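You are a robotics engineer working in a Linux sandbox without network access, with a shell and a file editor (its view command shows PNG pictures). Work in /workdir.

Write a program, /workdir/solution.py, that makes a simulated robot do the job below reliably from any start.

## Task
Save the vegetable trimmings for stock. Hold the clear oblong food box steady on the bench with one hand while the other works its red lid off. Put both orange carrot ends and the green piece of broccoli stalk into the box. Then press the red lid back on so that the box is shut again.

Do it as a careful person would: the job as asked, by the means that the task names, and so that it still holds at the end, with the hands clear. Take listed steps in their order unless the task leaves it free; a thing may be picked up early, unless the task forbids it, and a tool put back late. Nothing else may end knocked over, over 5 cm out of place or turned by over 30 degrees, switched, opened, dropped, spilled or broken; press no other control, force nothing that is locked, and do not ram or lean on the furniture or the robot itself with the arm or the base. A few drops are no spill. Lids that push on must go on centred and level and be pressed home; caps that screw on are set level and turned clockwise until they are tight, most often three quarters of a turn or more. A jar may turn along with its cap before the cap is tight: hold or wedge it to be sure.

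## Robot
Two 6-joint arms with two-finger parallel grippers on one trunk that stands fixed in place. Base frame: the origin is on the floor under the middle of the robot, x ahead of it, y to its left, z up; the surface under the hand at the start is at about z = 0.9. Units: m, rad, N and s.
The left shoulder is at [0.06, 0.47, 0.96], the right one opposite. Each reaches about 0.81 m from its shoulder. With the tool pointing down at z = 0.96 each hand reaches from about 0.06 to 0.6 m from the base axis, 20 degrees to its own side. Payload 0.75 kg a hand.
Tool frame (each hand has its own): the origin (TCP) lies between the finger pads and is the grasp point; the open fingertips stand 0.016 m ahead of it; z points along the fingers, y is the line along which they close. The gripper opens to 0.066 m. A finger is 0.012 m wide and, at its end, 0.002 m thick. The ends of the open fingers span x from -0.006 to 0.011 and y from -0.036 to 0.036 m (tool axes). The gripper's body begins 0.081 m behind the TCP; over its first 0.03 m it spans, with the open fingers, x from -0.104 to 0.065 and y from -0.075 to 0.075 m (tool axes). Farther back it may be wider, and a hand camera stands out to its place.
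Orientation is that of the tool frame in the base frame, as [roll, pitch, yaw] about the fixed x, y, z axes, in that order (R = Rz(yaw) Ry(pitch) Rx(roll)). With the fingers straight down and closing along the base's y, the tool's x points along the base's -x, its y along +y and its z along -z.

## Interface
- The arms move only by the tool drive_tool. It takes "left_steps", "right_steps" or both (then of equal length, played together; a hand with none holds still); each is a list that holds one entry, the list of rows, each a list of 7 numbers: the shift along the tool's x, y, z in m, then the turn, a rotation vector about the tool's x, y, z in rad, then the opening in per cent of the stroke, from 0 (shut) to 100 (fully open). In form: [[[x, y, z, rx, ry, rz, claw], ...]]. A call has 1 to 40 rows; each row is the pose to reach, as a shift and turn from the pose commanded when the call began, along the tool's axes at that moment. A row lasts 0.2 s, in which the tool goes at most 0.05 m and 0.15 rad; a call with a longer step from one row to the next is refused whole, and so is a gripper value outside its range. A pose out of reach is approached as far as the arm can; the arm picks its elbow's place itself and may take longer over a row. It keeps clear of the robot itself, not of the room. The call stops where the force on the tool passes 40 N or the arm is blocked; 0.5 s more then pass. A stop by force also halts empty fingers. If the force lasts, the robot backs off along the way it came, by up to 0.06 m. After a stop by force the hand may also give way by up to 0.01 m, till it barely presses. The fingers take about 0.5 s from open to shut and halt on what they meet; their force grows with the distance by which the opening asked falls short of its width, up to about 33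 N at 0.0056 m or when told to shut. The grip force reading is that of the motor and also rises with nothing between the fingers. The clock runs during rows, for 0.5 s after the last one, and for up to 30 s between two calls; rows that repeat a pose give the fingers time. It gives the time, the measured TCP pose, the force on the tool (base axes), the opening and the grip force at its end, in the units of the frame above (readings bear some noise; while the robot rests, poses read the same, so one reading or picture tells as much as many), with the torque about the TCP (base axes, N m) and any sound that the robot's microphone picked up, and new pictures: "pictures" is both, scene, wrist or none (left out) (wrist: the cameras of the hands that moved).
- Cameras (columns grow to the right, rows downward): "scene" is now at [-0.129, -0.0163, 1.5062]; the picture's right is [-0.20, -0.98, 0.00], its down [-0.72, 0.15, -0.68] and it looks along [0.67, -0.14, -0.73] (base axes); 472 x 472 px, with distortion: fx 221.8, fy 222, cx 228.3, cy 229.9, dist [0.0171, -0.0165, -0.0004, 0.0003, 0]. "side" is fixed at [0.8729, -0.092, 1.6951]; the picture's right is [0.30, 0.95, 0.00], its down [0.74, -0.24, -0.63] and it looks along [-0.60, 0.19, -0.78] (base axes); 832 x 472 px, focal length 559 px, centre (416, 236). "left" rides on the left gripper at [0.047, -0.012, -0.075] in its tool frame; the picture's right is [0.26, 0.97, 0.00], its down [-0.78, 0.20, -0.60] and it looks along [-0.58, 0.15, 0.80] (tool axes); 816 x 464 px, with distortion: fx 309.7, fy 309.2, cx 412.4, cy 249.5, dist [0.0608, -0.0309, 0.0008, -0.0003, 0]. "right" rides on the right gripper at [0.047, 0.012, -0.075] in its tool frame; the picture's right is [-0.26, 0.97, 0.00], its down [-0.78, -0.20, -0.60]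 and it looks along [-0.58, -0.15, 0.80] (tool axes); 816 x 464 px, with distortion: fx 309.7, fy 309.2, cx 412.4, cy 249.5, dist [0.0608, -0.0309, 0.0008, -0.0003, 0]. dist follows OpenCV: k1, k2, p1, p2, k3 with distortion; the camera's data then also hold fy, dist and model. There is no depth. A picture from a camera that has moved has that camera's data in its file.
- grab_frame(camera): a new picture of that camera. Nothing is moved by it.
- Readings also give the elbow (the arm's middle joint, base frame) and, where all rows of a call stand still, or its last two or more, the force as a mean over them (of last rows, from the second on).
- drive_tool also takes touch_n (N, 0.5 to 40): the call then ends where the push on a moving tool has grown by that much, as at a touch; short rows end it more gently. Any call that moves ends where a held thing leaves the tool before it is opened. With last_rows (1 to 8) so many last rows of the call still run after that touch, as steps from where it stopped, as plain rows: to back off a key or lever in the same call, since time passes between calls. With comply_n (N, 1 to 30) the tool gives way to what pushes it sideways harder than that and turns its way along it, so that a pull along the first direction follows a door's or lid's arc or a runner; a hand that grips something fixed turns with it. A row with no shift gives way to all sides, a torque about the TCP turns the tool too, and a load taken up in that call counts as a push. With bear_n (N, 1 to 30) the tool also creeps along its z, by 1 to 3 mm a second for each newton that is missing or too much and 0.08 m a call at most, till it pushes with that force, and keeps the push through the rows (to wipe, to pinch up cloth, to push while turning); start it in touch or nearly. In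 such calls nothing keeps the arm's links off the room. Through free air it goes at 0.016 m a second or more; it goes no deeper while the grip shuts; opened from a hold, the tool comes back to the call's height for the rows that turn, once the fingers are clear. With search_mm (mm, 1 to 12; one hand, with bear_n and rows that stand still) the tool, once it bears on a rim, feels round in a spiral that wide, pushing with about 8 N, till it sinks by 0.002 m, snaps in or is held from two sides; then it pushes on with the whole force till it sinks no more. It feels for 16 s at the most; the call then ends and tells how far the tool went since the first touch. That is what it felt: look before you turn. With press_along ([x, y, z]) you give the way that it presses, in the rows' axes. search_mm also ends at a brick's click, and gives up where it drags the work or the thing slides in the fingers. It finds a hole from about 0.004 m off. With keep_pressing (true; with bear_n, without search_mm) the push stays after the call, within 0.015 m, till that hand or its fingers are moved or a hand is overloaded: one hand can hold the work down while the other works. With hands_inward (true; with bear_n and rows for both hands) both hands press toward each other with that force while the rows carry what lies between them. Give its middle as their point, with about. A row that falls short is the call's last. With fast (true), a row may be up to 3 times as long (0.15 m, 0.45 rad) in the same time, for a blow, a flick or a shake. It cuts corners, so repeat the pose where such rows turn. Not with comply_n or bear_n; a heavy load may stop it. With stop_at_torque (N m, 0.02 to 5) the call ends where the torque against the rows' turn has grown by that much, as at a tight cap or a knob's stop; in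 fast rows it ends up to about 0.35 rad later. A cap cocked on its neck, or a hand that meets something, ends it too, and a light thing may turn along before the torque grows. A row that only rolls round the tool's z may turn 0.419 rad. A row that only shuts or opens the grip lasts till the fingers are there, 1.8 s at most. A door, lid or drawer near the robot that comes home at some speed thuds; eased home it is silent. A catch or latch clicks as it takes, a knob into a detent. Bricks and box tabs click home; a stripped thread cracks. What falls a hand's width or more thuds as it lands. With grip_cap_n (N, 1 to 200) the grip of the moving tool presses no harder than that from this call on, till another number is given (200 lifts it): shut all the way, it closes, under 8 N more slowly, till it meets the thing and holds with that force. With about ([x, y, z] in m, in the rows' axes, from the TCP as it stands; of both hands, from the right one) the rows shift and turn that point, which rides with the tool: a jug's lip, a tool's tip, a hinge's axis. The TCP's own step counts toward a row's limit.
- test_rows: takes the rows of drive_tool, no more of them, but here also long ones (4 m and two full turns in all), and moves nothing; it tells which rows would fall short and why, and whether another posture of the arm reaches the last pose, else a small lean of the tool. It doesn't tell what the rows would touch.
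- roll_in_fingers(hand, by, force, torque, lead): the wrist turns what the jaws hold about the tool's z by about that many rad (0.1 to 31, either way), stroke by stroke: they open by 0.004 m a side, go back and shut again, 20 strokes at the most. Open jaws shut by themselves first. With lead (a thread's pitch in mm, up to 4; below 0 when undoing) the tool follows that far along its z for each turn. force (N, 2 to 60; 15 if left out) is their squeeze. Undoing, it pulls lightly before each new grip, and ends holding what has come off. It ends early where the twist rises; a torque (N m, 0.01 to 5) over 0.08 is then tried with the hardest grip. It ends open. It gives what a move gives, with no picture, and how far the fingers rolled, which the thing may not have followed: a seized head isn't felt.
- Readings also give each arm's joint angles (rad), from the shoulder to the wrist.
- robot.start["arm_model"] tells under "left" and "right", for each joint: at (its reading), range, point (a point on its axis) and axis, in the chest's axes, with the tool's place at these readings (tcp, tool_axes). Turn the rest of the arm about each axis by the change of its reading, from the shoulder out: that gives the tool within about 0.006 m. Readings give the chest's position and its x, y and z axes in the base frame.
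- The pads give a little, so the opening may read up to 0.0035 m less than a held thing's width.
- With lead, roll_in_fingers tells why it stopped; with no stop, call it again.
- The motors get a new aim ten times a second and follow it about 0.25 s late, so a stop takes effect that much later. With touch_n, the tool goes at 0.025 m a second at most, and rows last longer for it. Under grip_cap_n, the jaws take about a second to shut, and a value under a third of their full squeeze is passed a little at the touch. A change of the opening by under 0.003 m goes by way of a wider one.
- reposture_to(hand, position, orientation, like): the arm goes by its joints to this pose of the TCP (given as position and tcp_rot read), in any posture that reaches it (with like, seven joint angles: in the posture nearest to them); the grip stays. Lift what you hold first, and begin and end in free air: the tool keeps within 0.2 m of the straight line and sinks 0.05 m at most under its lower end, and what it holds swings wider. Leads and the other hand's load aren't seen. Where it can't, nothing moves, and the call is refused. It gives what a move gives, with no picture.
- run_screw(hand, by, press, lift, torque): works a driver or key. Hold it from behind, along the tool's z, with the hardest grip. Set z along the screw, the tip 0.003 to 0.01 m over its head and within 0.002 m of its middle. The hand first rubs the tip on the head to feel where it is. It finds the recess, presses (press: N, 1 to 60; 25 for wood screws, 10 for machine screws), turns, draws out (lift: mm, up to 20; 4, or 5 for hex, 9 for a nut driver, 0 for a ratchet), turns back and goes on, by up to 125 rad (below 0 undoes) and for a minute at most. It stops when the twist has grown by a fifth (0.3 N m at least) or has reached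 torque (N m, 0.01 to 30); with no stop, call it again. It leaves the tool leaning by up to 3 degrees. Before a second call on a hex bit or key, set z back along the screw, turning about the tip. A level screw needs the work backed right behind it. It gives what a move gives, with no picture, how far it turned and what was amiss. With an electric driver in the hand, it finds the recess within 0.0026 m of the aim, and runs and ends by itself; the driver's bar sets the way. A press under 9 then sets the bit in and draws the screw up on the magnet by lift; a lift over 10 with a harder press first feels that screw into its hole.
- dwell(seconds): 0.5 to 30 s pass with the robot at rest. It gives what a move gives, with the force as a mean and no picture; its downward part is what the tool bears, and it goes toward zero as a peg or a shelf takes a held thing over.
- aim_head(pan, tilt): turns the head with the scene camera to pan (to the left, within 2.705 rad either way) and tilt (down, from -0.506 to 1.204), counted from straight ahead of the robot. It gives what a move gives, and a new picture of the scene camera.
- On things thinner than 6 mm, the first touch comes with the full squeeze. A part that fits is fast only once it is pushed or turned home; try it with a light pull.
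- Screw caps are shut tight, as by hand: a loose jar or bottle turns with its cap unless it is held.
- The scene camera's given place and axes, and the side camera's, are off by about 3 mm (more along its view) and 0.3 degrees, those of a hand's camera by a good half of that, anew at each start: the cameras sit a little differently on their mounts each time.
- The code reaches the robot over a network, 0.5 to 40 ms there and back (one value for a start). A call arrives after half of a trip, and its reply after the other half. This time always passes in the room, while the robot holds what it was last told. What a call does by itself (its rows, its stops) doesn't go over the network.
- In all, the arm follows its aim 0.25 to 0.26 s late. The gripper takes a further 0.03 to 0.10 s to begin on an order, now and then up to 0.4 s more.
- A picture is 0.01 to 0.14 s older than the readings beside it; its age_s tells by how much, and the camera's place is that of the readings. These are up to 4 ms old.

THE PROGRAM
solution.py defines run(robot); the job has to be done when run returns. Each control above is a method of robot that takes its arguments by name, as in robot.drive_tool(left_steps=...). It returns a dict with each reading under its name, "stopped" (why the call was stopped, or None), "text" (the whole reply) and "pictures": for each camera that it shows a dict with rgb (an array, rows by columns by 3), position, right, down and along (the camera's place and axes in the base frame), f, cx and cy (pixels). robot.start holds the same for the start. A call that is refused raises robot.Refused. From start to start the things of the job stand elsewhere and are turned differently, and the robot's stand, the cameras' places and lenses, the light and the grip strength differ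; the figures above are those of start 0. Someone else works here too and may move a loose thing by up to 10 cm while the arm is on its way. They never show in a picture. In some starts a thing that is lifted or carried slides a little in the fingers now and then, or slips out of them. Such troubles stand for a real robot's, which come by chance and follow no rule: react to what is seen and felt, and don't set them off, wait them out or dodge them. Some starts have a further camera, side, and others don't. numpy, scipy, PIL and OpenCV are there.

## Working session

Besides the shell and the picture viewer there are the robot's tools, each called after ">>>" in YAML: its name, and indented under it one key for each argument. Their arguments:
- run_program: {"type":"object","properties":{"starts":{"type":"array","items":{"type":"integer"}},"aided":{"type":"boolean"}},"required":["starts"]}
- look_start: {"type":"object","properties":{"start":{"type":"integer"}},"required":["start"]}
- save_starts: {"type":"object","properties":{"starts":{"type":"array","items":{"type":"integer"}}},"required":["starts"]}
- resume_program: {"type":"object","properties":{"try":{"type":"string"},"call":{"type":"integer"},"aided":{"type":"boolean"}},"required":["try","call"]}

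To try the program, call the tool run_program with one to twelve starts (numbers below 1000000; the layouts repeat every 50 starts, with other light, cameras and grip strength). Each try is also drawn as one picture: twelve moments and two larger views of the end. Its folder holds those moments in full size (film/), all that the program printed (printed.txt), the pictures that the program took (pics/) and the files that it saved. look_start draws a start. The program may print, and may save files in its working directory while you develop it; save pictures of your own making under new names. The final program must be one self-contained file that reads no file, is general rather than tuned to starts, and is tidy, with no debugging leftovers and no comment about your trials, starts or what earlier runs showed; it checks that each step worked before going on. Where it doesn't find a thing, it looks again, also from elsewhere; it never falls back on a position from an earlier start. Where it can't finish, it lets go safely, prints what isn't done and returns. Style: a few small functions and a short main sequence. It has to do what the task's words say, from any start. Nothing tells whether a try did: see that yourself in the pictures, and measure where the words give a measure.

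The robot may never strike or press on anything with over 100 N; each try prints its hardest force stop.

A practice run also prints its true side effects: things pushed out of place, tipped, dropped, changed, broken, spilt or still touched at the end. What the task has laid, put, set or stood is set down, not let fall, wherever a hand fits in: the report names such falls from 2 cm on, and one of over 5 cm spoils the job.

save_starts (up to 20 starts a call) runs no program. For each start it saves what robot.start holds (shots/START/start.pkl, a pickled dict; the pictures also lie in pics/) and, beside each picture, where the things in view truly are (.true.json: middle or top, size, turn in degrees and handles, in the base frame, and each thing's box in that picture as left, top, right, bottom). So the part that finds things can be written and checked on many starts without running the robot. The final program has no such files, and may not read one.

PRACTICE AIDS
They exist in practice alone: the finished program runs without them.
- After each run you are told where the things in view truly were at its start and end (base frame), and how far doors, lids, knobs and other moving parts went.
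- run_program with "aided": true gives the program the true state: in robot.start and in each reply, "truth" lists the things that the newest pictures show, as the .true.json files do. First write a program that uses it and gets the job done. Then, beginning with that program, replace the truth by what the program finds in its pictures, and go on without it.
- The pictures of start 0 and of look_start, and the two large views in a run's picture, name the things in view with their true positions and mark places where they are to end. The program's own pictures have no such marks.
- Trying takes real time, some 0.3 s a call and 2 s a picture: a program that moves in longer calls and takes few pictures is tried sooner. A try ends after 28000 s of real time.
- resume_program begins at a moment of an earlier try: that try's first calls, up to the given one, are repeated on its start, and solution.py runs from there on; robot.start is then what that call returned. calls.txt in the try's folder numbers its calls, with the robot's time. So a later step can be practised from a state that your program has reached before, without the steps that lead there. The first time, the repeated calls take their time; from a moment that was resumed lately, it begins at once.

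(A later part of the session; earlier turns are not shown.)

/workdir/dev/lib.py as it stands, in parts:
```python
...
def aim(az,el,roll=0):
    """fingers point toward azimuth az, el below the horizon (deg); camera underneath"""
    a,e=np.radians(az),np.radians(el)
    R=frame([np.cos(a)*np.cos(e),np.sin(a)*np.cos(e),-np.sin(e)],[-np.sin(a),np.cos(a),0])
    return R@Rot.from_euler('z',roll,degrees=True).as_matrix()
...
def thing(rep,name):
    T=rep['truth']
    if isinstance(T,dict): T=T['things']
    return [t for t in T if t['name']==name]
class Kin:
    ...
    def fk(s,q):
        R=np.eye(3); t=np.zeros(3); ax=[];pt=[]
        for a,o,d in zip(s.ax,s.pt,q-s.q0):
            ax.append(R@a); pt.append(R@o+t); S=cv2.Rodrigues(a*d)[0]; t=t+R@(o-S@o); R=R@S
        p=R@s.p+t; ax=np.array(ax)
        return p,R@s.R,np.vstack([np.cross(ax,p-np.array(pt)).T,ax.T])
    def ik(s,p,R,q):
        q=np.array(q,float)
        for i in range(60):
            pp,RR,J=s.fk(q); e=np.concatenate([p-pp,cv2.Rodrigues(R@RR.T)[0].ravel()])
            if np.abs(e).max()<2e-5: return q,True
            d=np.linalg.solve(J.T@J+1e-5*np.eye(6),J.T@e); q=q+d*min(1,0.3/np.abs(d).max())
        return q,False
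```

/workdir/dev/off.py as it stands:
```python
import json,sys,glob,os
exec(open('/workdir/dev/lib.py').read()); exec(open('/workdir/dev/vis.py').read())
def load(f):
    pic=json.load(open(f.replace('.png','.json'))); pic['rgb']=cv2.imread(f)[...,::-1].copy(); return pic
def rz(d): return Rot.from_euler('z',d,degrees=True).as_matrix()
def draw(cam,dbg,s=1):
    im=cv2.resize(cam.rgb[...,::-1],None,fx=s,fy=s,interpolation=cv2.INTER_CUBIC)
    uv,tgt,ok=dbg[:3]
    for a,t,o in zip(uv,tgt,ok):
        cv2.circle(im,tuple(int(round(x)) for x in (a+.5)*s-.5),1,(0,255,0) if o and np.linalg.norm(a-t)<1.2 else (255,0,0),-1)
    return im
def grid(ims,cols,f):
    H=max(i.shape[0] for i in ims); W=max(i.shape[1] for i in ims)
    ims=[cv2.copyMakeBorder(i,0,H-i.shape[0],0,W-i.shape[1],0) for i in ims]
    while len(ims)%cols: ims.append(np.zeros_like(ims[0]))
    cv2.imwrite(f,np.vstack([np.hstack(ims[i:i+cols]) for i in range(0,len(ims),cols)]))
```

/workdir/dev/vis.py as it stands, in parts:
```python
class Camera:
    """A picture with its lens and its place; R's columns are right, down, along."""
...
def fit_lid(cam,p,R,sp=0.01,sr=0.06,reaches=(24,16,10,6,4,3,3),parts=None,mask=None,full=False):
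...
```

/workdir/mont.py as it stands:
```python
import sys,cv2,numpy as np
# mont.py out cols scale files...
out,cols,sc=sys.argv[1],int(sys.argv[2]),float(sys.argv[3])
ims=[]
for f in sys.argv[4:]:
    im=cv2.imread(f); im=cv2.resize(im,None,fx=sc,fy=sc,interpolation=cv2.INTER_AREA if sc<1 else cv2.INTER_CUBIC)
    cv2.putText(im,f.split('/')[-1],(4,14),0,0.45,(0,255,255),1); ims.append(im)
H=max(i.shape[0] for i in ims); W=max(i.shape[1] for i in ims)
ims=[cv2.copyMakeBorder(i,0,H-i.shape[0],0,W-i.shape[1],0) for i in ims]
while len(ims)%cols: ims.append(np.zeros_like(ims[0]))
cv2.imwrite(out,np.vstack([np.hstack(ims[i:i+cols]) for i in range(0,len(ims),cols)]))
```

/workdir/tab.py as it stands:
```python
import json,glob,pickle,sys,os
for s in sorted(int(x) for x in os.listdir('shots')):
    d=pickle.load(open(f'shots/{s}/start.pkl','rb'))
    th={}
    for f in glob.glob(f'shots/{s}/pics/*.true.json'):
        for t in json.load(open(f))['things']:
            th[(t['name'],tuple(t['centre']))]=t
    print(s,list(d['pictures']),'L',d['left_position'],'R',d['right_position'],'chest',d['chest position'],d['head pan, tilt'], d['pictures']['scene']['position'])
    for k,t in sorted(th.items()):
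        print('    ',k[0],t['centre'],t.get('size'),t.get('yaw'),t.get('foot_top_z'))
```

View /workdir/v/a.png

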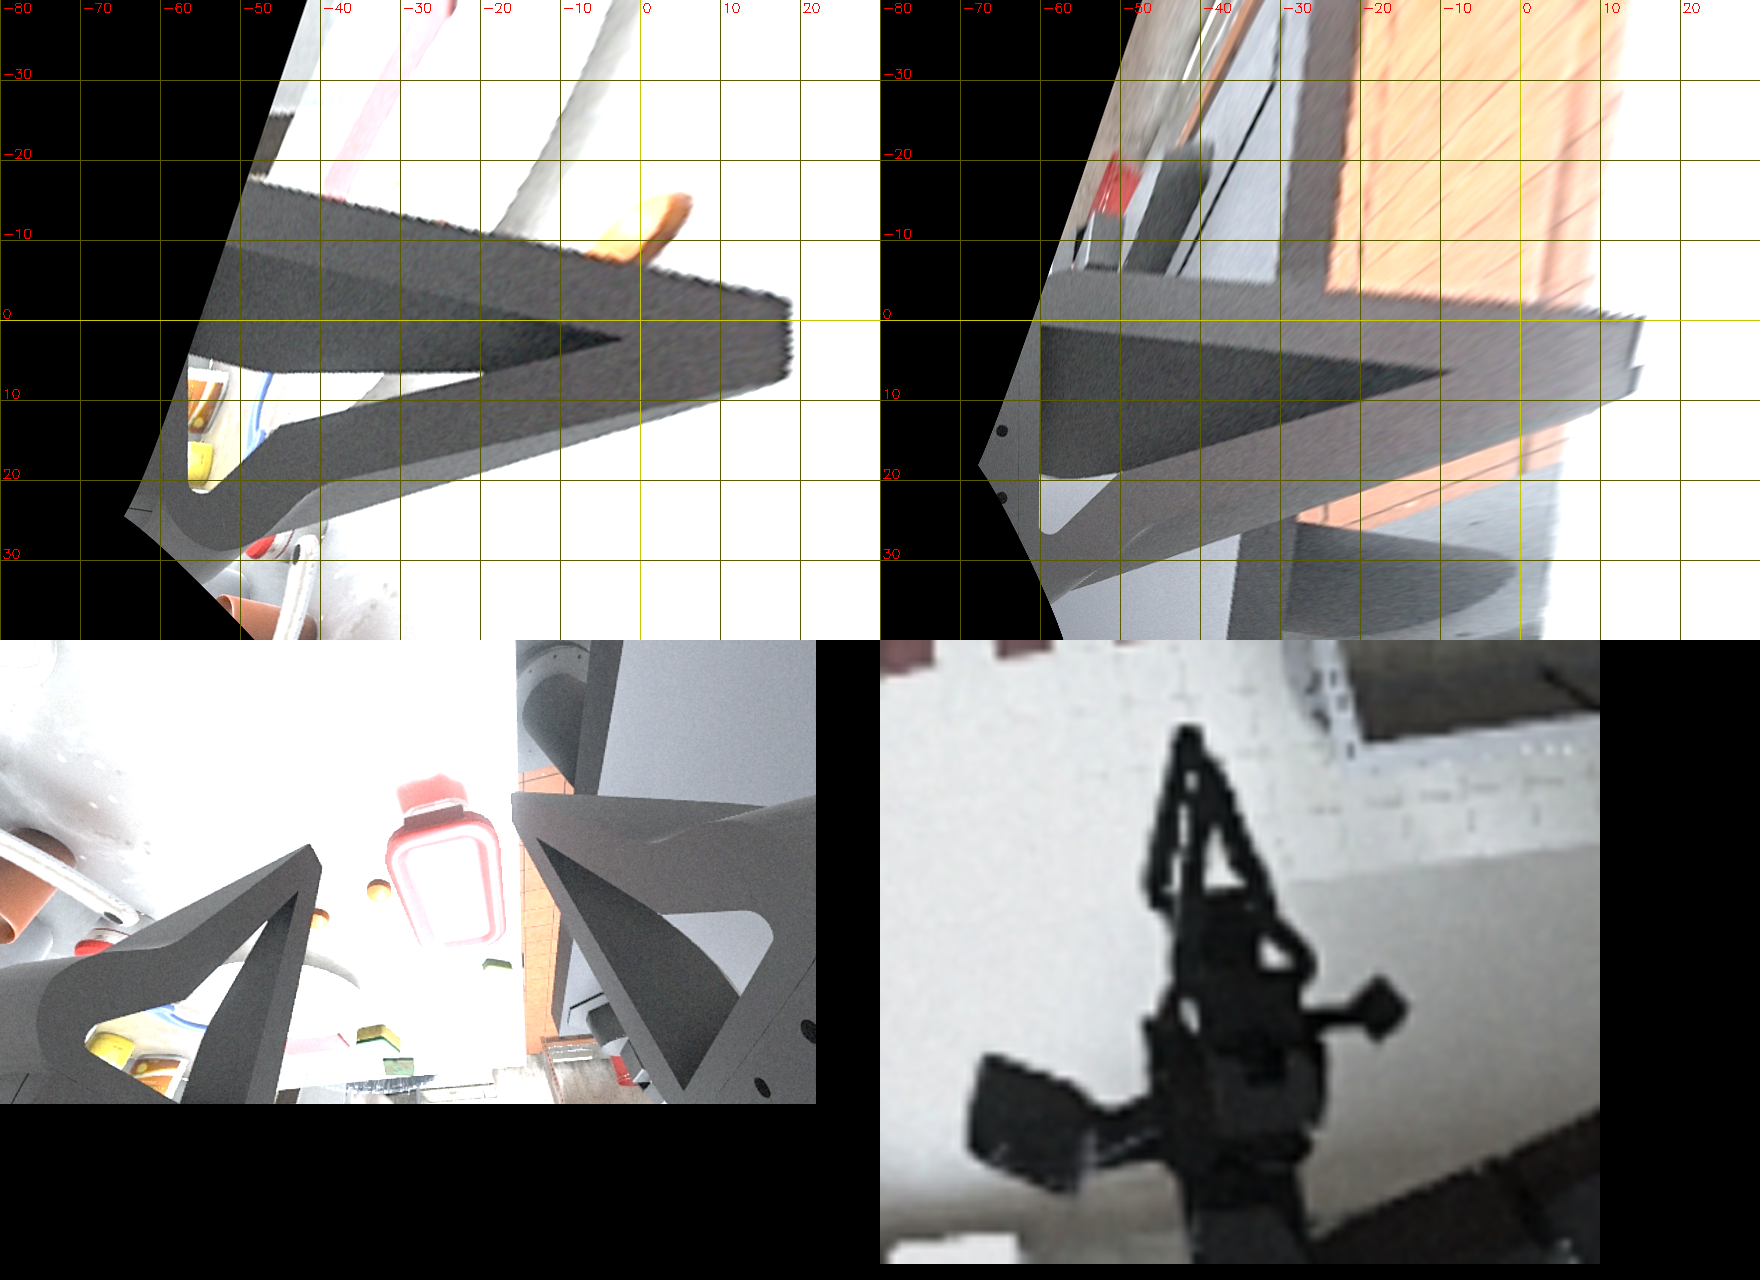

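```bash
cd /workdir; cat >> dev/lib.py <<'E'
BAND=np.array([2.5,15.5,5.5,2.5,3.0,2.0])*1e-3
LOG=[]
def log(*a):
    with open('log.txt','a') as f: print(*a,file=f)
def rotvec(R): return Rot.from_matrix(R).as_rotvec()
def turn(v): return Rot.from_rotvec(v).as_matrix()
class Rig:
    def __init__(s,robot):
        s.robot=robot; s.last=robot.start; s.calls=0
        s.left=Arm(s,'left'); s.right=Arm(s,'right')
    def call(s,name,**kw):
        s.calls+=1; r=getattr(s.robot,name)(**kw)
        if 'left_position' in r: s.last=r
        return r
    def look(s,c): return Camera(s.call('grab_frame',camera=c)['pictures'][c])
    def truth(s,*names):
        T=s.last.get('truth',[])
        return ' | '.join(f"{t['name']} {t['centre']} y{t['yaw']} t{t['tilt']}" for t in T if t['name'] in (names or ('lid','food box')))
class Arm:
    def __init__(s,rig,h):
        s.rig=rig; s.h=h; s.kin=Kin(rig.robot.start,h); s.cmd=s.pose(); s.grip=100.
        s.q=np.array(rig.last[h+'_joint angles'])[s.kin.k]; s.q=s.kin.ik(*s.pose(),s.q)[0]
        s.sag=np.zeros(6); s.qc=s.q.copy()
    def read(s,k): return s.rig.last[s.h+'_'+k]
    def pose(s): return np.array(s.read('position'),float),Rot.from_euler('xyz',s.read('tcp_rot')).as_matrix()
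    def drive(s,poses,grip=None,free=True,tag='',**kw):
        if grip is not None: s.grip=float(grip)
        for i in range(0,len(poses),40):
            p0,R0=s.cmd; part=poses[i:i+40]
            rows=[[*map(float,R0.T@(p-p0)),*map(float,rotvec(R0.T@R)),s.grip] for p,R in part]
            r=s.rig.call('drive_tool',**{s.h+'_steps':[rows]},**kw); s.cmd=part[-1]
            q0=s.q; s.q=s.kin.ik(*s.pose(),np.array(s.read('joint angles'))[s.kin.k])[0]
            if r['stopped']:
                s.qc=s.q+s.sag; s.cmd=s.kin.fk(s.qc)[:2]; break
            s.qc=s.kin.ik(*s.cmd,s.q)[0]
            if free:
                e=s.qc-s.q; moved=np.abs(s.q-q0)>0.004
                s.sag=np.where(moved,e-s.way*BAND,np.clip(s.sag,e-BAND,e+BAND))
        p,R=s.pose()
        log(f"[{s.rig.calls}] {tag} {s.h} t={r['time']:.1f} p={p} cmd-p={((s.cmd[0]-p)*1000).round(1)} F={s.read('ft_force')} w={s.read('grip_width')} gf={s.read('grip_force')}",r['stopped'] or '',[l for l in r['text'].split('\n') if 'sound' in l or 'heard' in l] or '',s.rig.truth() if r.get('pictures') else '')
        return not r['stopped']
    def go(s,p,R=None,grip=None,step=0.028,tol=0.0015,tries=3,free=True,tag='',**kw):
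        """straight line until the reading is at p,R"""
        p=np.array(p,float); R=s.pose()[1] if R is None else R
        for k in range(tries):
            p0,R0=s.pose(); w=rotvec(R@R0.T)
            if k and np.linalg.norm(p-p0)<tol and np.linalg.norm(w)<0.008: break
            n=int(max(1,np.ceil(np.linalg.norm(p-p0)/step),np.ceil(np.linalg.norm(w)/0.10)))
            q=s.q; lead=s.qc-s.q; poses=[]; s.way=np.zeros(6)
            for i in range(1,n+1):
                qn,ok=s.kin.ik(p0+(p-p0)*i/n,turn(w*i/n)@R0,q)
                assert ok,'out of reach'
                moves=np.abs(qn-q)>0.0015/n; s.way=np.where(moves,np.sign(qn-q),s.way)
                lead=np.where(moves,s.sag+s.way*BAND,lead); q=qn
                poses.append(s.kin.fk(q+lead)[:2])
            a,A=s.cmd; b,B=poses[0]; m=int(max(np.linalg.norm(b-a)/0.045,np.linalg.norm(rotvec(B@A.T))/0.14))
            poses=[(a+(b-a)*(j+1)/(m+1),turn(rotvec(B@A.T)*(j+1)/(m+1))@A) for j in range(m)]+poses
            if not s.drive(poses,grip,free,tag=tag,**kw): return False
            log('      off',((s.pose()[0]-p)*1000).round(1),np.degrees(rotvec(s.pose()[1]@R.T)).round(1))
        return True
    def shove(s,d,step=0.004,hold=0,**kw):
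        """shift the command by d, whatever the tool meets"""
        p,R=s.cmd; d=np.array(d,float); n=int(max(1,np.ceil(np.linalg.norm(d)/step)))
        return s.drive([(p+d*min(i+1,n)/n,R) for i in range(n+hold)],free=False,**kw)
    def jaws(s,g,rows=2,**kw): return s.drive([s.cmd]*rows,g,free=False,**kw)
E
cat > dev/common.py <<'E'
def rz(d): return Rot.from_euler('z',d,degrees=True).as_matrix()
def see_lid(arm,p0,R0,tag=''):
    cam=arm.rig.look(arm.h)
    p,R,n,rms,dbg=max((fit_lid(cam,p0+dd,R0) for dd in ([0,0,0],[0,0,-.01],[0,0,.01],[.01,0,0],[-.01,0,0],[0,.01,0],[0,-.01,0])),key=lambda x:x[2])
    log('   lid seen',tag,((p-p0)*1000).round(1),np.degrees(rotvec(R@R0.T)).round(1),n,len(dbg[0]),round(rms,2))
    return p,R
def at(lid,tip,Rl):
    """TCP pose whose fingertips are at tip (lid frame) with orientation Rl (lid frame)"""
    p,R=lid; Rt=R@Rl
    return p+R@np.array(tip)-Rt@np.array([0.0025,0,0.016]),Rt
def hold_box(L,lid,phi=45,deep=0.058,z=-0.059):
    Rl=aim(0,phi)
    L.go(*at(lid,[-0.15,0,0.08],Rl),tries=1,tag='L over')
    L.go(*at(lid,[-0.12,0,0.01],Rl),tries=1,tag='L near'); lid=see_lid(L,*lid)
    L.go(*at(lid,[-0.095,0,z+0.012],Rl),tries=2,tag='L low'); lid=see_lid(L,*lid)
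    L.go(*at(lid,[-0.080,0,z],Rl),tag='L lower',step=0.008); lid=see_lid(L,*lid)
    L.go(*at(lid,[-deep,0,z],Rl),tag='L in',step=0.005,tries=2,pictures='both')
    L.jaws(0,4,tag='L shut',pictures='both')
    return lid
E
cat > dev/e4.py <<'E'
def run(robot):
    rig=Rig(robot); L,R=rig.left,rig.right
    c=np.array(thing(robot.start,'lid')[0]['centre']); lid0=(np.array([c[0],c[1],0.968]),rz(-90))
    R.go(c+[0,-0.14,0.12],aim(0,90),tries=1)
    hold_box(L,lid0)
    rig.look('side')
    Rl=aim(180,60,-90); log(lid0[1]@Rl)
    R.go(*at(lid0,[0.11,0,0.07],Rl),tries=1,tag='R over'); lid=see_lid(R,*lid0)
    R.go(*at(lid,[0.09,0,0.03],Rl),tries=2,tag='R near'); lid=see_lid(R,*lid)
    R.go(*at(lid,[0.084,0,0.005],Rl),grip=45,tag='R low'); lid=see_lid(R,*lid)
    R.go(*at(lid,[0.079,0,-0.009],Rl),step=0.004,tries=1,tag='R on',pictures='both')
    R.jaws(0,4,tag='R shut',pictures='both')
    for i in range(8):
        R.shove([0,0,0.005],tag='lift',pictures='both'); rig.look('side'); log('     L F',L.read('ft_force'),L.read('grip_width'),L.pose()[0])
E
cat > mk.sh <<'E'
#!/bin/bash
cat dev/lib.py dev/vis.py dev/common.py "$@" > solution.py
E
./mk.sh dev/e4.py
```

```text
(no output)
```

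>>> run_program:
  starts: [0]
  aided: true

```text
start 0: the program ran to its end; ended at 40 s after 41 calls; force stops 0; side effects: food box/cap is still touched; picture: runs/006_start0/film.png
truly, at the start (base frame, m): food box middle [0.36, -0.142, 0.93], turned -90.0 degrees; carrot end middle [0.446, -0.118, 0.908], turned -151.0 degrees; broccoli stalk middle [0.321, 0.084, 0.909], turned -32.0 degrees; carrot end middle [0.54, -0.091, 0.908], turned 0.0 degrees; lid middle [0.36, -0.142, 0.959], turned -90.0 degrees; worn scouring pad middle [0.6, 0.5, 0.905]; sponge middle [0.585, 0.298, 0.916]; coffee mug middle [0.58, -0.431, 0.947], turned 110.0 degrees
truly, at the end (base frame, m): food box middle [0.361, -0.161, 0.93], turned -90.0 degrees; carrot end middle [0.446, -0.118, 0.908], turned -151.0 degrees; broccoli stalk middle [0.321, 0.084, 0.909], turned -32.0 degrees; carrot end middle [0.54, -0.091, 0.908], turned 0.0 degrees; lid middle [0.361, -0.161, 0.96], turned -90.0 degrees; coffee mug middle [0.58, -0.431, 0.947], turned 110.0 degrees; dirty plate middle [0.675, 0.078, 0.912], turned -90.0 degrees; saucepan middle [0.697, -0.377, 0.949], turned 115.0 degrees; saucepan lid middle [0.732, -0.452, 1.015], turned 115.0 degrees; plastic tumbler middle [0.765, -0.262, 0.946], turned -90.0 degrees; kitchen timer middle [0.77, -0.142, 0.917], turned -90.0 degrees; dial middle [0.77, -0.142, 0.948], turned to 0.0 degrees (shut 0.0, open 355.0); left cupboard door middle [0.309, -0.179, 0.513], turned to 0.0 degrees (shut 0.0, open 95.0); sponge middle [0.585, 0.298, 0.916]; top drawer middle [0.443, 0.312, 0.741], slid to 0.0 (shut 0.0, open 0.42)
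truly, parts that move: top drawer slides from 0 (shut) to 420 (open) mm: 0 at the start, 0 to 0 on the way, 0 at the end; dial turns from 0 (shut) to 355 (open) degrees: 0 at the start, 0 to 0 on the way, 0 at the end; left cupboard door turns from 0 (shut) to 95 (open) degrees: 0 at the start, 0 to 0 on the way, 0 at the end
```

```bash
cd /workdir; cat $(ls -d runs/* | tail -1)/log.txt | cut -c1-250
```

```text
[1]  right t=1.6 p=[ 0.36   -0.2823  1.0777] cmd-p=[ 1.9 -0.1 -5.8] F=[1.0, 0.4, 6.8] w=0.066 gf=0.1   
      off [ 0.  -0.3 -1.3] [-0.2  0.2  0. ]
[2] L over left t=5.7 p=[0.3585 0.0188 1.0503] cmd-p=[ 2.4 -4.3  5.1] F=[-11.1, 11.9, -4.7] w=0.066 gf=0.0   
      off [ -1.5   1.3 -10.8] [1.4 0.3 0. ]
[3] L near left t=6.8 p=[ 0.3622 -0.0137  0.9911] cmd-p=[-0.8 -1.4  0.4] F=[2.9, -2.4, 6.1] w=0.066 gf=0.0   
      off [ 2.2 -1.2  0. ] [ 0.2 -0.1  0.2]
   lid seen  [ 7.6 -7.4  5.4] [-1.3 -0.   2.3] 127 132 0.32
[5] L low left t=8.3 p=[ 0.3626 -0.0439  0.9375] cmd-p=[ 2.4 -4.9  4. ] F=[-9.4, 12.7, 1.2] w=0.066 gf=0.0   
      off [-0.9  1.8  0.4] [ 0.3  0.1 -0.1]
[6] L low left t=9.1 p=[ 0.3627 -0.0468  0.9359] cmd-p=[ 3.2 -3.7  5.2] F=[-9.1, 11.2, 2.4] w=0.066 gf=0.0   
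      off [-0.8 -1.1 -1.2] [-0.2  0.1 -0.3]
   lid seen  [-0.6  4.9  1.5] [-0.8 -0.1  0.1] 140 170 0.45
[8] L lower left t=10.3 p=[ 0.3657 -0.0558  0.9254] cmd-p=[ 0.9 -4.6  5.5] F=[-9.6, 12.7, 2.2] w=0.066 gf=0.1   
      off [ 2.3  0.9 -0.4] [0.  0.1 0.3]
[9] L lower left t=11.0 p=[ 0.3651 -0.057   0.9259] cmd-p=[-2.1 -2.7 19.8] F=[10.1, -10.7, -2.8] w=0.066 gf=0.1   
      off [ 1.7 -0.3  0.1] [ 0.  -0.2  0.1]
[10] L lower left t=11.8 p=[ 0.3634 -0.0573  0.9255] cmd-p=[-2.2 -2.3 20.2] F=[10.7, -12.7, -1.4] w=0.066 gf=0.0   
      off [ 0.  -0.6 -0.3] [-0.2  0.1  0.1]
   lid seen  [-1.1  0.7  0.6] [-0.5 -0.  -0.4] 114 175 0.32
[12] L in left t=13.6 p=[ 0.3632 -0.0777  0.9262] cmd-p=[-1.2 -4.2  5.9] F=[-11.1, 15.1, 0.9] w=0.066 gf=0.1   food box [0.361, -0.147, 0.93] y-90.0 t0 | lid [0.361, -0.147, 0.959] y-90.0 t0
      off [-0.4  0.7 -0.4] [-0.2 -0.2  0.1]
[13] L shut left t=15.3 p=[ 0.3629 -0.0785  0.9263] cmd-p=[-0.9 -3.4  5.8] F=[-9.0, 13.5, 1.3] w=0.0427 gf=32.9   food box [0.361, -0.159, 0.93] y-90.0 t0 | lid [0.361, -0.159, 0.959] y-90.0 t0
[[ 1.    -0.    -0.   ]
 [-0.    -0.866  0.5  ]
 [-0.    -0.5   -0.866]]
[15] R over right t=21.9 p=[ 0.3581 -0.2628  1.053 ] cmd-p=[-2.6  2.4  3.7] F=[13.0, 5.0, 2.2] w=0.066 gf=0.0   
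      off [ 0.6 -2.8  1.1] [ 0.7 -4.7 17.6]
   lid seen  [ 1.3 -2.4  7.3] [-0.3  2.1  1.5] 93 210 0.45
[17] R near right t=22.9 p=[ 0.3575 -0.2633  1.0514] cmd-p=[  4.6  23.3 -37.8] F=[11.6, 5.1, 5.2] w=0.066 gf=0.0   
      off [ -5.4 -21.1  31.7] [ 1.4 -6.4 16. ]
[18] R near right t=23.7 p=[ 0.3579 -0.2633  1.0487] cmd-p=[  5.1  41.1 -65.3] F=[13.2, 4.2, 2.9] w=0.066 gf=0.1   
      off [ -5.  -21.1  29. ] [ 1.7 -6.3 15.3]
   lid seen  [ 1.4 -0.2 -0.2] [ 0.   0.2 -0.3] 97 213 0.36
[20] R low right t=25.2 p=[ 0.3573 -0.2637  1.0449] cmd-p=[  -1.1   59.3 -112.5] F=[12.1, 4.6, 3.1] w=0.03 gf=0.0   
      off [ -5.5 -27.1  50.6] [ 1.6 -6.4 15. ]
[21] R low right t=26.0 p=[ 0.358  -0.2641  1.0413] cmd-p=[ -13.4   71.3 -154.1] F=[10.8, 3.7, 3.2] w=0.03 gf=0.0   
      off [ -4.8 -27.5  47. ] [ 2.2 -6.1 13.9]
[22] R low right t=26.7 p=[ 0.3593 -0.2656  1.0339] cmd-p=[ -30.4   81.6 -184.8] F=[11.0, 3.4, 3.2] w=0.03 gf=0.1   
      off [ -3.5 -29.   39.6] [ 2.8 -5.7 12.2]
   lid seen  [-0.1 -8.6  0. ] [ 3.3 -1.7 -2.6] 119 221 0.4
[24] R on right t=30.8 p=[ 0.3897 -0.2785  1.007 ] cmd-p=[ -84.8   74.6 -196.7] F=[1.1, 1.0, 6.5] w=0.03 gf=0.1   food box [0.361, -0.161, 0.93] y-90.0 t0 | lid [0.361, -0.161, 0.959] y-90.0 t0
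      off [ 31.6 -38.3  31.8] [ 5.  -0.5  3.5]
[25] R shut right t=32.3 p=[ 0.3901 -0.2786  1.0066] cmd-p=[ -85.2   74.7 -196.3] F=[0.8, 1.0, 5.2] w=0.0 gf=25.4   food box [0.361, -0.161, 0.93] y-90.0 t0 | lid [0.361, -0.161, 0.959] y-90.0 t0
[26] lift right t=33.3 p=[ 0.3896 -0.2803  1.0067] cmd-p=[ -84.7   76.4 -191.4] F=[2.0, 1.6, 0.0] w=0.0 gf=26.2   food box [0.361, -0.161, 0.93] y-90.0 t0 | lid [0.361, -0.161, 0.959] y-90.0 t0
     L F [-4.4, 3.3, 2.2] 0.0427 [ 0.363  -0.0801  0.9264]
[28] lift right t=34.3 p=[ 0.3877 -0.2816  1.0065] cmd-p=[ -82.8   77.7 -186.2] F=[4.9, 3.9, -1.4] w=0.0 gf=25.5   food box [0.361, -0.161, 0.93] y-90.0 t0 | lid [0.361, -0.161, 0.959] y-90.0 t0
     L F [-3.0, 3.3, 2.4] 0.0427 [ 0.363  -0.0801  0.9264]
[30] lift right t=35.3 p=[ 0.3868 -0.2836  1.0067] cmd-p=[ -81.9   79.7 -181.4] F=[6.1, 3.5, -4.5] w=0.0 gf=25.6   food box [0.361, -0.161, 0.93] y-90.0 t0 | lid [0.361, -0.161, 0.959] y-90.0 t0
     L F [-2.5, 3.2, 2.3] 0.0427 [ 0.363  -0.0802  0.9264]
[32] lift right t=36.3 p=[ 0.3848 -0.2855  1.0102] cmd-p=[ -79.9   81.6 -179.9] F=[7.3, 3.6, -4.1] w=0.0 gf=25.8   food box [0.361, -0.161, 0.93] y-90.0 t0 | lid [0.361, -0.161, 0.959] y-90.0 t0
     L F [-4.0, 6.6, 2.7] 0.0427 [ 0.363  -0.0802  0.9263]
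[34] lift right t=37.1 p=[ 0.3848 -0.2858  1.0104] cmd-p=[ -79.9   81.9 -175.1] F=[7.1, 2.6, -4.9] w=0.0 gf=26.3   food box [0.361, -0.161, 0.93] y-90.0 t0 | lid [0.361, -0.161, 0.96] y-90.0 t0
     L F [-4.1, 5.2, 0.9] 0.0427 [ 0.363  -0.0801  0.9262]
[36] lift right t=38.0 p=[ 0.3831 -0.2874  1.0135] cmd-p=[ -78.2   83.5 -173.2] F=[7.4, 3.3, -4.6] w=0.0 gf=25.9   food box [0.361, -0.161, 0.93] y-90.0 t0 | lid [0.361, -0.161, 0.96] y-90.0 t0
     L F [-3.3, 5.5, 1.0] 0.0427 [ 0.363  -0.0801  0.9263]
[38] lift right t=39.0 p=[ 0.3812 -0.2895  1.0178] cmd-p=[ -76.3   85.6 -172.5] F=[10.9, 3.6, -1.0] w=0.0 gf=25.6   food box [0.361, -0.161, 0.93] y-90.0 t0 | lid [0.361, -0.161, 0.96] y-90.0 t0
     L F [-3.5, 5.9, 0.6] 0.0427 [ 0.3629 -0.0802  0.9263]
[40] lift right t=40.0 p=[ 0.3793 -0.2922  1.0224] cmd-p=[ -74.4   88.3 -172.1] F=[7.3, 3.9, -4.4] w=0.0 gf=25.5   food box [0.361, -0.161, 0.93] y-90.0 t0 | lid [0.361, -0.161, 0.96] y-90.0 t0
     L F [-3.8, 4.8, 2.0] 0.0427 [ 0.3629 -0.0802  0.9263]
```

```bash
cd /workdir
ls runs/006_start0/pics | tr '\n' ' '; cd runs/006_start0/pics; python3 ../../../mont.py ../../../v/a.png 2 1 $(ls *_left.png | tail -3) $(ls *_side.png | sed -n 2p)
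```

```text
000_left.json 000_left.png 000_right.json 000_right.png 000_scene.json 000_scene.png 000_side.json 000_side.png 005_left.json 005_left.png 008_left.json 008_left.png 013_left.json 013_left.png 014_left.json 014_left.png 014_scene.json 014_scene.png 015_left.json 015_left.png 015_scene.json 015_scene.png 016_side.json 016_side.png 019_right.json 019_right.png 022_right.json 022_right.png 026_right.json 026_right.png 027_right.json 027_right.png 027_scene.json 027_scene.png 028_right.json 028_right.png 028_scene.json 028_scene.png 029_right.json 029_right.png 029_scene.json 029_scene.png 030_side.json 030_side.png 031_right.json 031_right.png 031_scene.json 031_scene.png 032_side.json 032_side.png 033_right.json 033_right.png 033_scene.json 033_scene.png 034_side.json 034_side.png 035_right.json 035_right.png 035_scene.json 035_scene.png 036_side.json 036_side.png 037_right.json 037_right.png 037_scene.json 037_scene.png 038_side.json 038_side.png 039_right.json 039_right.png 039_scene.json 039_scene.png 040_side.json 040_side.png 041_right.json 041_right.png 041_scene.json 041_scene.png 042_side.json 042_side.png 043_right.json 043_right.png 043_scene.json 043_scene.png 044_side.json 044_side.png 
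```

View /workdir/v/a.png

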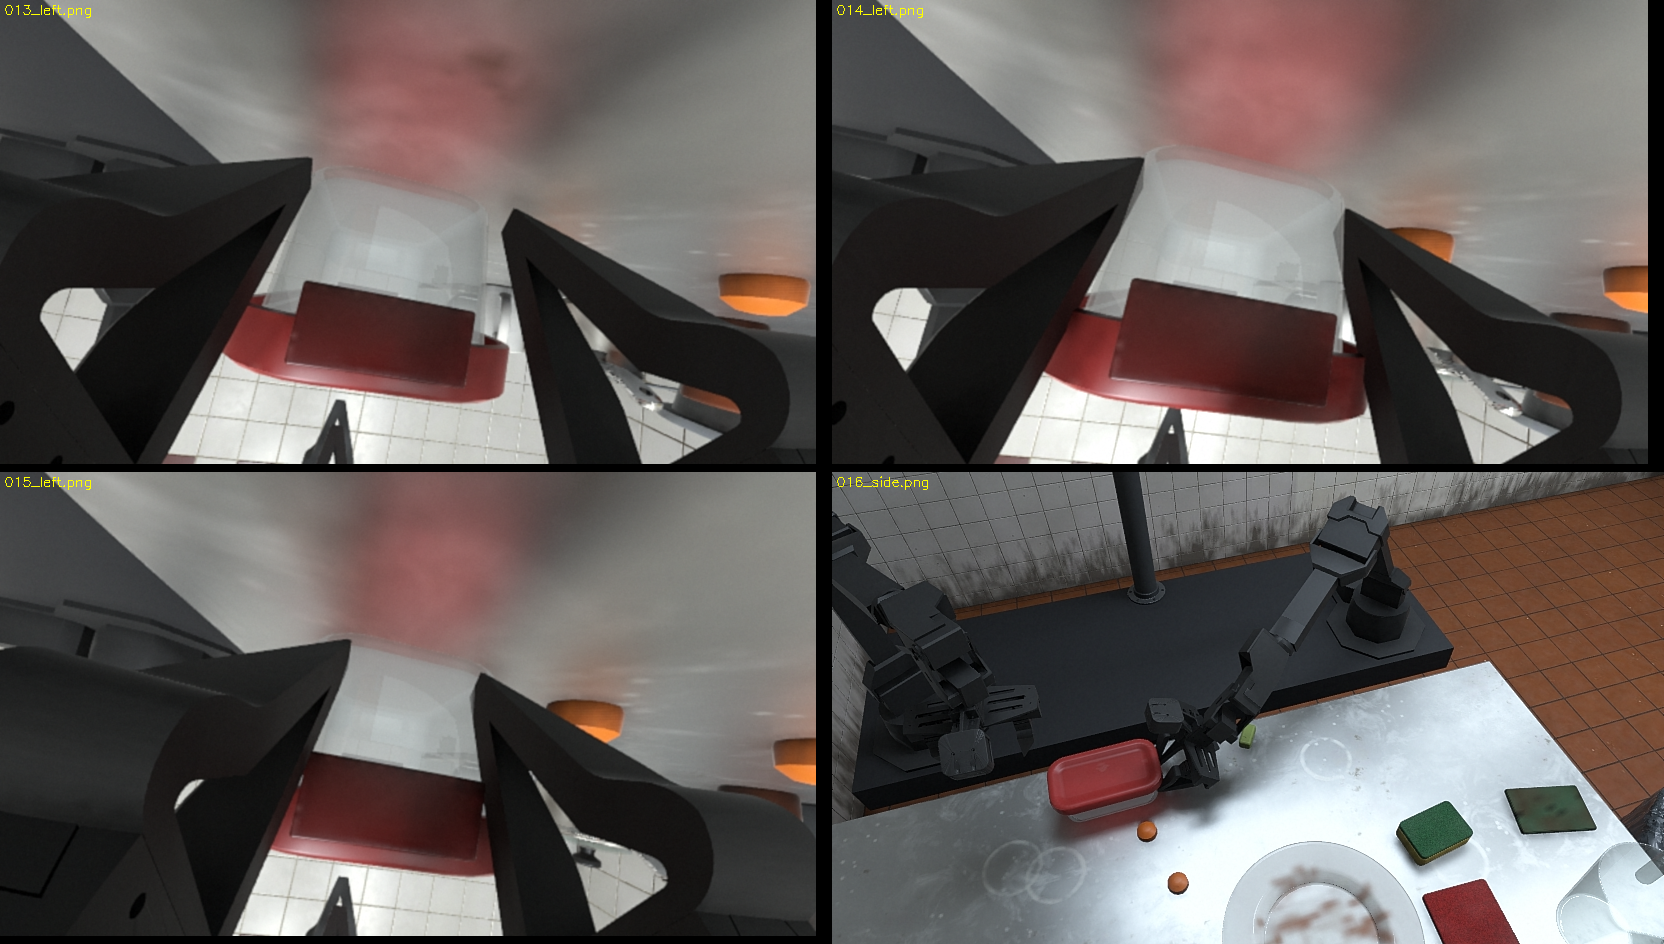

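```bash
cd /workdir; sed -i "s/assert ok,'out of reach'/assert ok and (qn>s.kin.lim[:,0]).all() and (qn<s.kin.lim[:,1]).all(),('out of reach',qn)/" dev/lib.py
cat >> dev/common.py <<'E'
def tip_in(arm,lid):
    p,R=arm.pose(); return (lid[1].T@(p+R@np.array([0.0025,0,0.016])-lid[0])*1000).round(1)
def to_box(L,lid,phi=40,z=-0.060):
    Rl=aim(0,phi)
    L.go(*at(lid,[-0.15,0,0.08],Rl),tries=1,tag='L over')
    L.go(*at(lid,[-0.12,0,0.01],Rl),tries=1,tag='L near'); lid=see_lid(L,*lid)
    L.go(*at(lid,[-0.095,0,z+0.012],Rl),tries=2,tag='L low'); lid=see_lid(L,*lid)
    L.go(*at(lid,[-0.080,0,z],Rl),tag='L lower',step=0.008); lid=see_lid(L,*lid)
    return lid,Rl
E
cat > dev/e5.py <<'E'
def run(robot):
    rig=Rig(robot); L,R=rig.left,rig.right
    c=np.array(thing(robot.start,'lid')[0]['centre']); lid0=(np.array([c[0],c[1],0.968]),rz(-90))
    R.go(c+[0,-0.18,0.14],aim(0,90),tries=1)
    lid,Rl=to_box(L,lid0)
    L.go(*at(lid,[-0.056,0,-0.060],Rl),tag='L in',step=0.004,tries=1,pictures='both')
    lid=see_lid(L,*lid); log('TIP',tip_in(L,lid))
    for g in range(95,55,-5):
        L.jaws(g,2,tag='g%d'%g,pictures='wrist',grip_cap_n=5); lid=see_lid(L,*lid); log('TIP',tip_in(L,lid))
    L.jaws(0,4,pictures='wrist',grip_cap_n=200); lid=see_lid(L,*lid); log('TIP',tip_in(L,lid))
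    L.shove([0,0,0.04],pictures='both'); lid=see_lid(L,*lid); log('TIP',tip_in(L,lid)); rig.look('side')
E
./mk.sh dev/e5.py; cat > lg.sh <<'E'
#!/bin/bash
d=$(ls -d runs/* | tail -${2:-1} | head -1); echo $d; grep -vE "^ +off" $d/log.txt | sed -E 's/ +/ /g' | tail -${1:-60} | cut -c1-230; tail -5 $d/printed.txt | grep -iE "error|line"
E
chmod +x lg.sh
```

```text
(no output)
```

>>> run_program:
  starts: [0]
  aided: true

```text
start 0: the program ran to its end; ended at 31 s after 34 calls; force stops 0; side effects: food box is still touched; food box/cap is still touched; picture: runs/007_start0/film.png
truly, at the start (base frame, m): food box middle [0.36, -0.142, 0.93], turned -90.0 degrees; carrot end middle [0.446, -0.118, 0.908], turned -151.0 degrees; broccoli stalk middle [0.321, 0.084, 0.909], turned -32.0 degrees; carrot end middle [0.54, -0.091, 0.908], turned 0.0 degrees; lid middle [0.36, -0.142, 0.959], turned -90.0 degrees; worn scouring pad middle [0.6, 0.5, 0.905]; sponge middle [0.585, 0.298, 0.916]; coffee mug middle [0.58, -0.431, 0.947], turned 110.0 degrees
truly, at the end (base frame, m): food box middle [0.367, -0.176, 0.936], turned -89.0 degrees; carrot end middle [0.446, -0.118, 0.908], turned -151.0 degrees; broccoli stalk middle [0.321, 0.084, 0.909], turned -32.0 degrees; carrot end middle [0.54, -0.091, 0.908], turned 0.0 degrees; lid middle [0.368, -0.176, 0.968], turned -89.0 degrees; coffee mug middle [0.58, -0.431, 0.947], turned 110.0 degrees; dirty plate middle [0.675, 0.078, 0.912], turned -90.0 degrees; saucepan lid middle [0.732, -0.452, 1.015], turned 115.0 degrees; saucepan middle [0.697, -0.377, 0.949], turned 115.0 degrees; dial middle [0.77, -0.142, 0.948], turned to 0.0 degrees (shut 0.0, open 355.0); kitchen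 timer middle [0.77, -0.142, 0.917], turned -90.0 degrees; plastic tumbler middle [0.765, -0.262, 0.946], turned -90.0 degrees; left cupboard door middle [0.309, -0.179, 0.513], turned to 0.0 degrees (shut 0.0, open 95.0); sponge middle [0.585, 0.298, 0.916]
truly, parts that move: top drawer slides from 0 (shut) to 420 (open) mm: 0 at the start, 0 to 0 on the way, 0 at the end; dial turns from 0 (shut) to 355 (open) degrees: 0 at the start, 0 to 0 on the way, 0 at the end; left cupboard door turns from 0 (shut) to 95 (open) degrees: 0 at the start, 0 to 0 on the way, 0 at the end
```

```bash
cd /workdir; ./lg.sh 36 | grep -v "lid seen"
```

```text
runs/007_start0
[9] L lower left t=11.6 p=[ 0.3655 -0.0572 0.9222] cmd-p=[-2.7 -2.6 20.3] F=[10.2, -12.3, -3.8] w=0.066 gf=0.1 
[10] L lower left t=12.3 p=[ 0.3633 -0.0568 0.9204] cmd-p=[-1.9 -2.6 22.8] F=[12.0, -13.2, -4.6] w=0.066 gf=0.0 
[12] L in left t=15.0 p=[ 0.3692 -0.0895 0.9314] cmd-p=[-1. -4.4 6.7] F=[-11.8, 14.3, 1.9] w=0.066 gf=0.2 food box [0.367, -0.163, 0.93] y-89.0 t0 | lid [0.367, -0.163, 0.959] y-89.0 t0
TIP [-72.3 -0.8 -53.2]
[14] g95 left t=16.3 p=[ 0.3689 -0.0905 0.9319] cmd-p=[-0.7 -3.4 6.2] F=[-4.6, 8.4, 3.5] w=0.0619 gf=0.6 food box [0.367, -0.166, 0.93] y-89.0 t0 | lid [0.367, -0.166, 0.959] y-89.0 t0
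TIP [-72.9 -2.2 -52. ]
[16] g90 left t=17.6 p=[ 0.369 -0.0907 0.9321] cmd-p=[-0.8 -3.2 6. ] F=[-6.3, 8.4, 2.5] w=0.06 gf=0.1 food box [0.367, -0.168, 0.93] y-89.0 t0 | lid [0.367, -0.168, 0.959] y-89.0 t0
TIP [-76.1 -2.7 -51.7]
[18] g85 left t=18.9 p=[ 0.3689 -0.0912 0.9327] cmd-p=[-0.7 -2.7 5.4] F=[-1.5, 3.0, 3.8] w=0.0562 gf=0.5 food box [0.366, -0.17, 0.93] y-90.0 t0 | lid [0.366, -0.17, 0.959] y-90.0 t0
TIP [-80.7 -4. -51. ]
[20] g80 left t=20.1 p=[ 0.369 -0.0904 0.9318] cmd-p=[-0.8 -3.5 6.3] F=[-8.1, 10.1, 1.2] w=0.0521 gf=0.1 food box [0.366, -0.172, 0.93] y-90.0 t0 | lid [0.366, -0.172, 0.959] y-90.0 t0
TIP [-82.9 -3.6 -51.8]
[22] g75 left t=21.8 p=[ 0.369 -0.0907 0.9319] cmd-p=[-0.8 -3.2 6.2] F=[-6.5, 8.5, 1.7] w=0.0492 gf=0.1 food box [0.367, -0.173, 0.93] y-89.0 t0 | lid [0.367, -0.173, 0.959] y-89.0 t0
TIP [-84.5 -0.2 -51.3]
[24] g70 left t=23.6 p=[ 0.3689 -0.0909 0.932 ] cmd-p=[-0.7 -3. 6.1] F=[-4.1, 3.2, 2.5] w=0.0458 gf=0.7 food box [0.367, -0.175, 0.93] y-90.0 t0 | lid [0.367, -0.175, 0.959] y-90.0 t0
TIP [-84.8 -0.9 -51. ]
[26] g65 left t=25.1 p=[ 0.3689 -0.0915 0.933 ] cmd-p=[-0.7 -2.4 5.1] F=[0.8, 1.7, 3.9] w=0.0451 gf=4.9 ['heard: pop'] food box [0.366, -0.176, 0.93] y-90.0 t0 | lid [0.366, -0.176, 0.961] y-90.0 t0
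TIP [-85.7 -0.9 -50.8]
[28] g60 left t=26.3 p=[ 0.3689 -0.0916 0.9329] cmd-p=[-0.7 -2.3 5.2] F=[0.6, 1.1, 4.1] w=0.0451 gf=5.3 food box [0.366, -0.176, 0.93] y-90.0 t0 | lid [0.366, -0.176, 0.961] y-90.0 t0
TIP [-85.9 -0.9 -50.9]
[30] left t=28.1 p=[ 0.3688 -0.0916 0.9327] cmd-p=[-0.6 -2.3 5.4] F=[-3.0, 2.1, 3.5] w=0.0442 gf=30.5 food box [0.366, -0.176, 0.931] y-90.0 t1 | lid [0.366, -0.175, 0.962] y-90.0 t1
TIP [-85.5 -1.2 -50.7]
[32] left t=30.9 p=[ 0.3686 -0.0916 0.9412] cmd-p=[-0.4 -2.3 36.9] F=[1.3, -1.8, -9.5] w=0.0442 gf=29.7 food box [0.367, -0.176, 0.934] y-89.0 t1 | lid [0.368, -0.176, 0.967] y-89.0 t2
TIP [-85.4 -1.3 -51.6]
```

```bash
cd /workdir/runs/007_start0/pics; ls *_left.png | tr '\n' ' '; python3 - <<'E'
import cv2,glob,numpy as np
fs=sorted(glob.glob('*_left.png')); fs=[fs[i] for i in(4,-10,-8,-4,-1)]
ims=[]
for f in fs:
    im=cv2.imread(f)[120:440,200:620]; im=cv2.resize(im,None,fx=1.5,fy=1.5,interpolation=cv2.INTER_CUBIC); im=(255*(im/255.)**0.65).astype(np.uint8); cv2.putText(im,f,(4,14),0,.5,(0,255,255)); ims.append(im)
im=cv2.imread(sorted(glob.glob('*_side.png'))[-1])[220:380,200:410]; ims.append(cv2.resize(im,(630,480),interpolation=cv2.INTER_CUBIC))
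cv2.imwrite('/workdir/v/a.png',np.vstack([np.hstack(ims[:3]),np.hstack(ims[3:])]))
E
grep "lid seen" ../log.txt | head -5
```

```text
000_left.png 005_left.png 008_left.png 013_left.png 014_left.png 015_left.png 016_left.png 017_left.png 018_left.png 019_left.png 020_left.png 021_left.png 022_left.png 024_left.png 025_left.png 026_left.png 027_left.png 028_left.png 029_left.png 030_left.png 032_left.png 033_left.png 034_left.png 035_left.png 036_left.png 037_left.png    lid seen  [ 8.5 -5.6  5.1] [-1.1  0.   2.6] 130 131 0.33
   lid seen  [-0.4  5.   5.9] [-4.2 -0.1 -0.1] 123 157 0.35
   lid seen  [ 4.8 -6.   7.3] [-3.2  0.4  0.1] 77 165 0.56
   lid seen  [  5.8 -15.4  -1.2] [-0.9  0.9  3.1] 90 177 0.48
   lid seen  [-4.5 -2.3 -0.6] [ 0.2 -1.8 -3.3] 87 161 0.39
```

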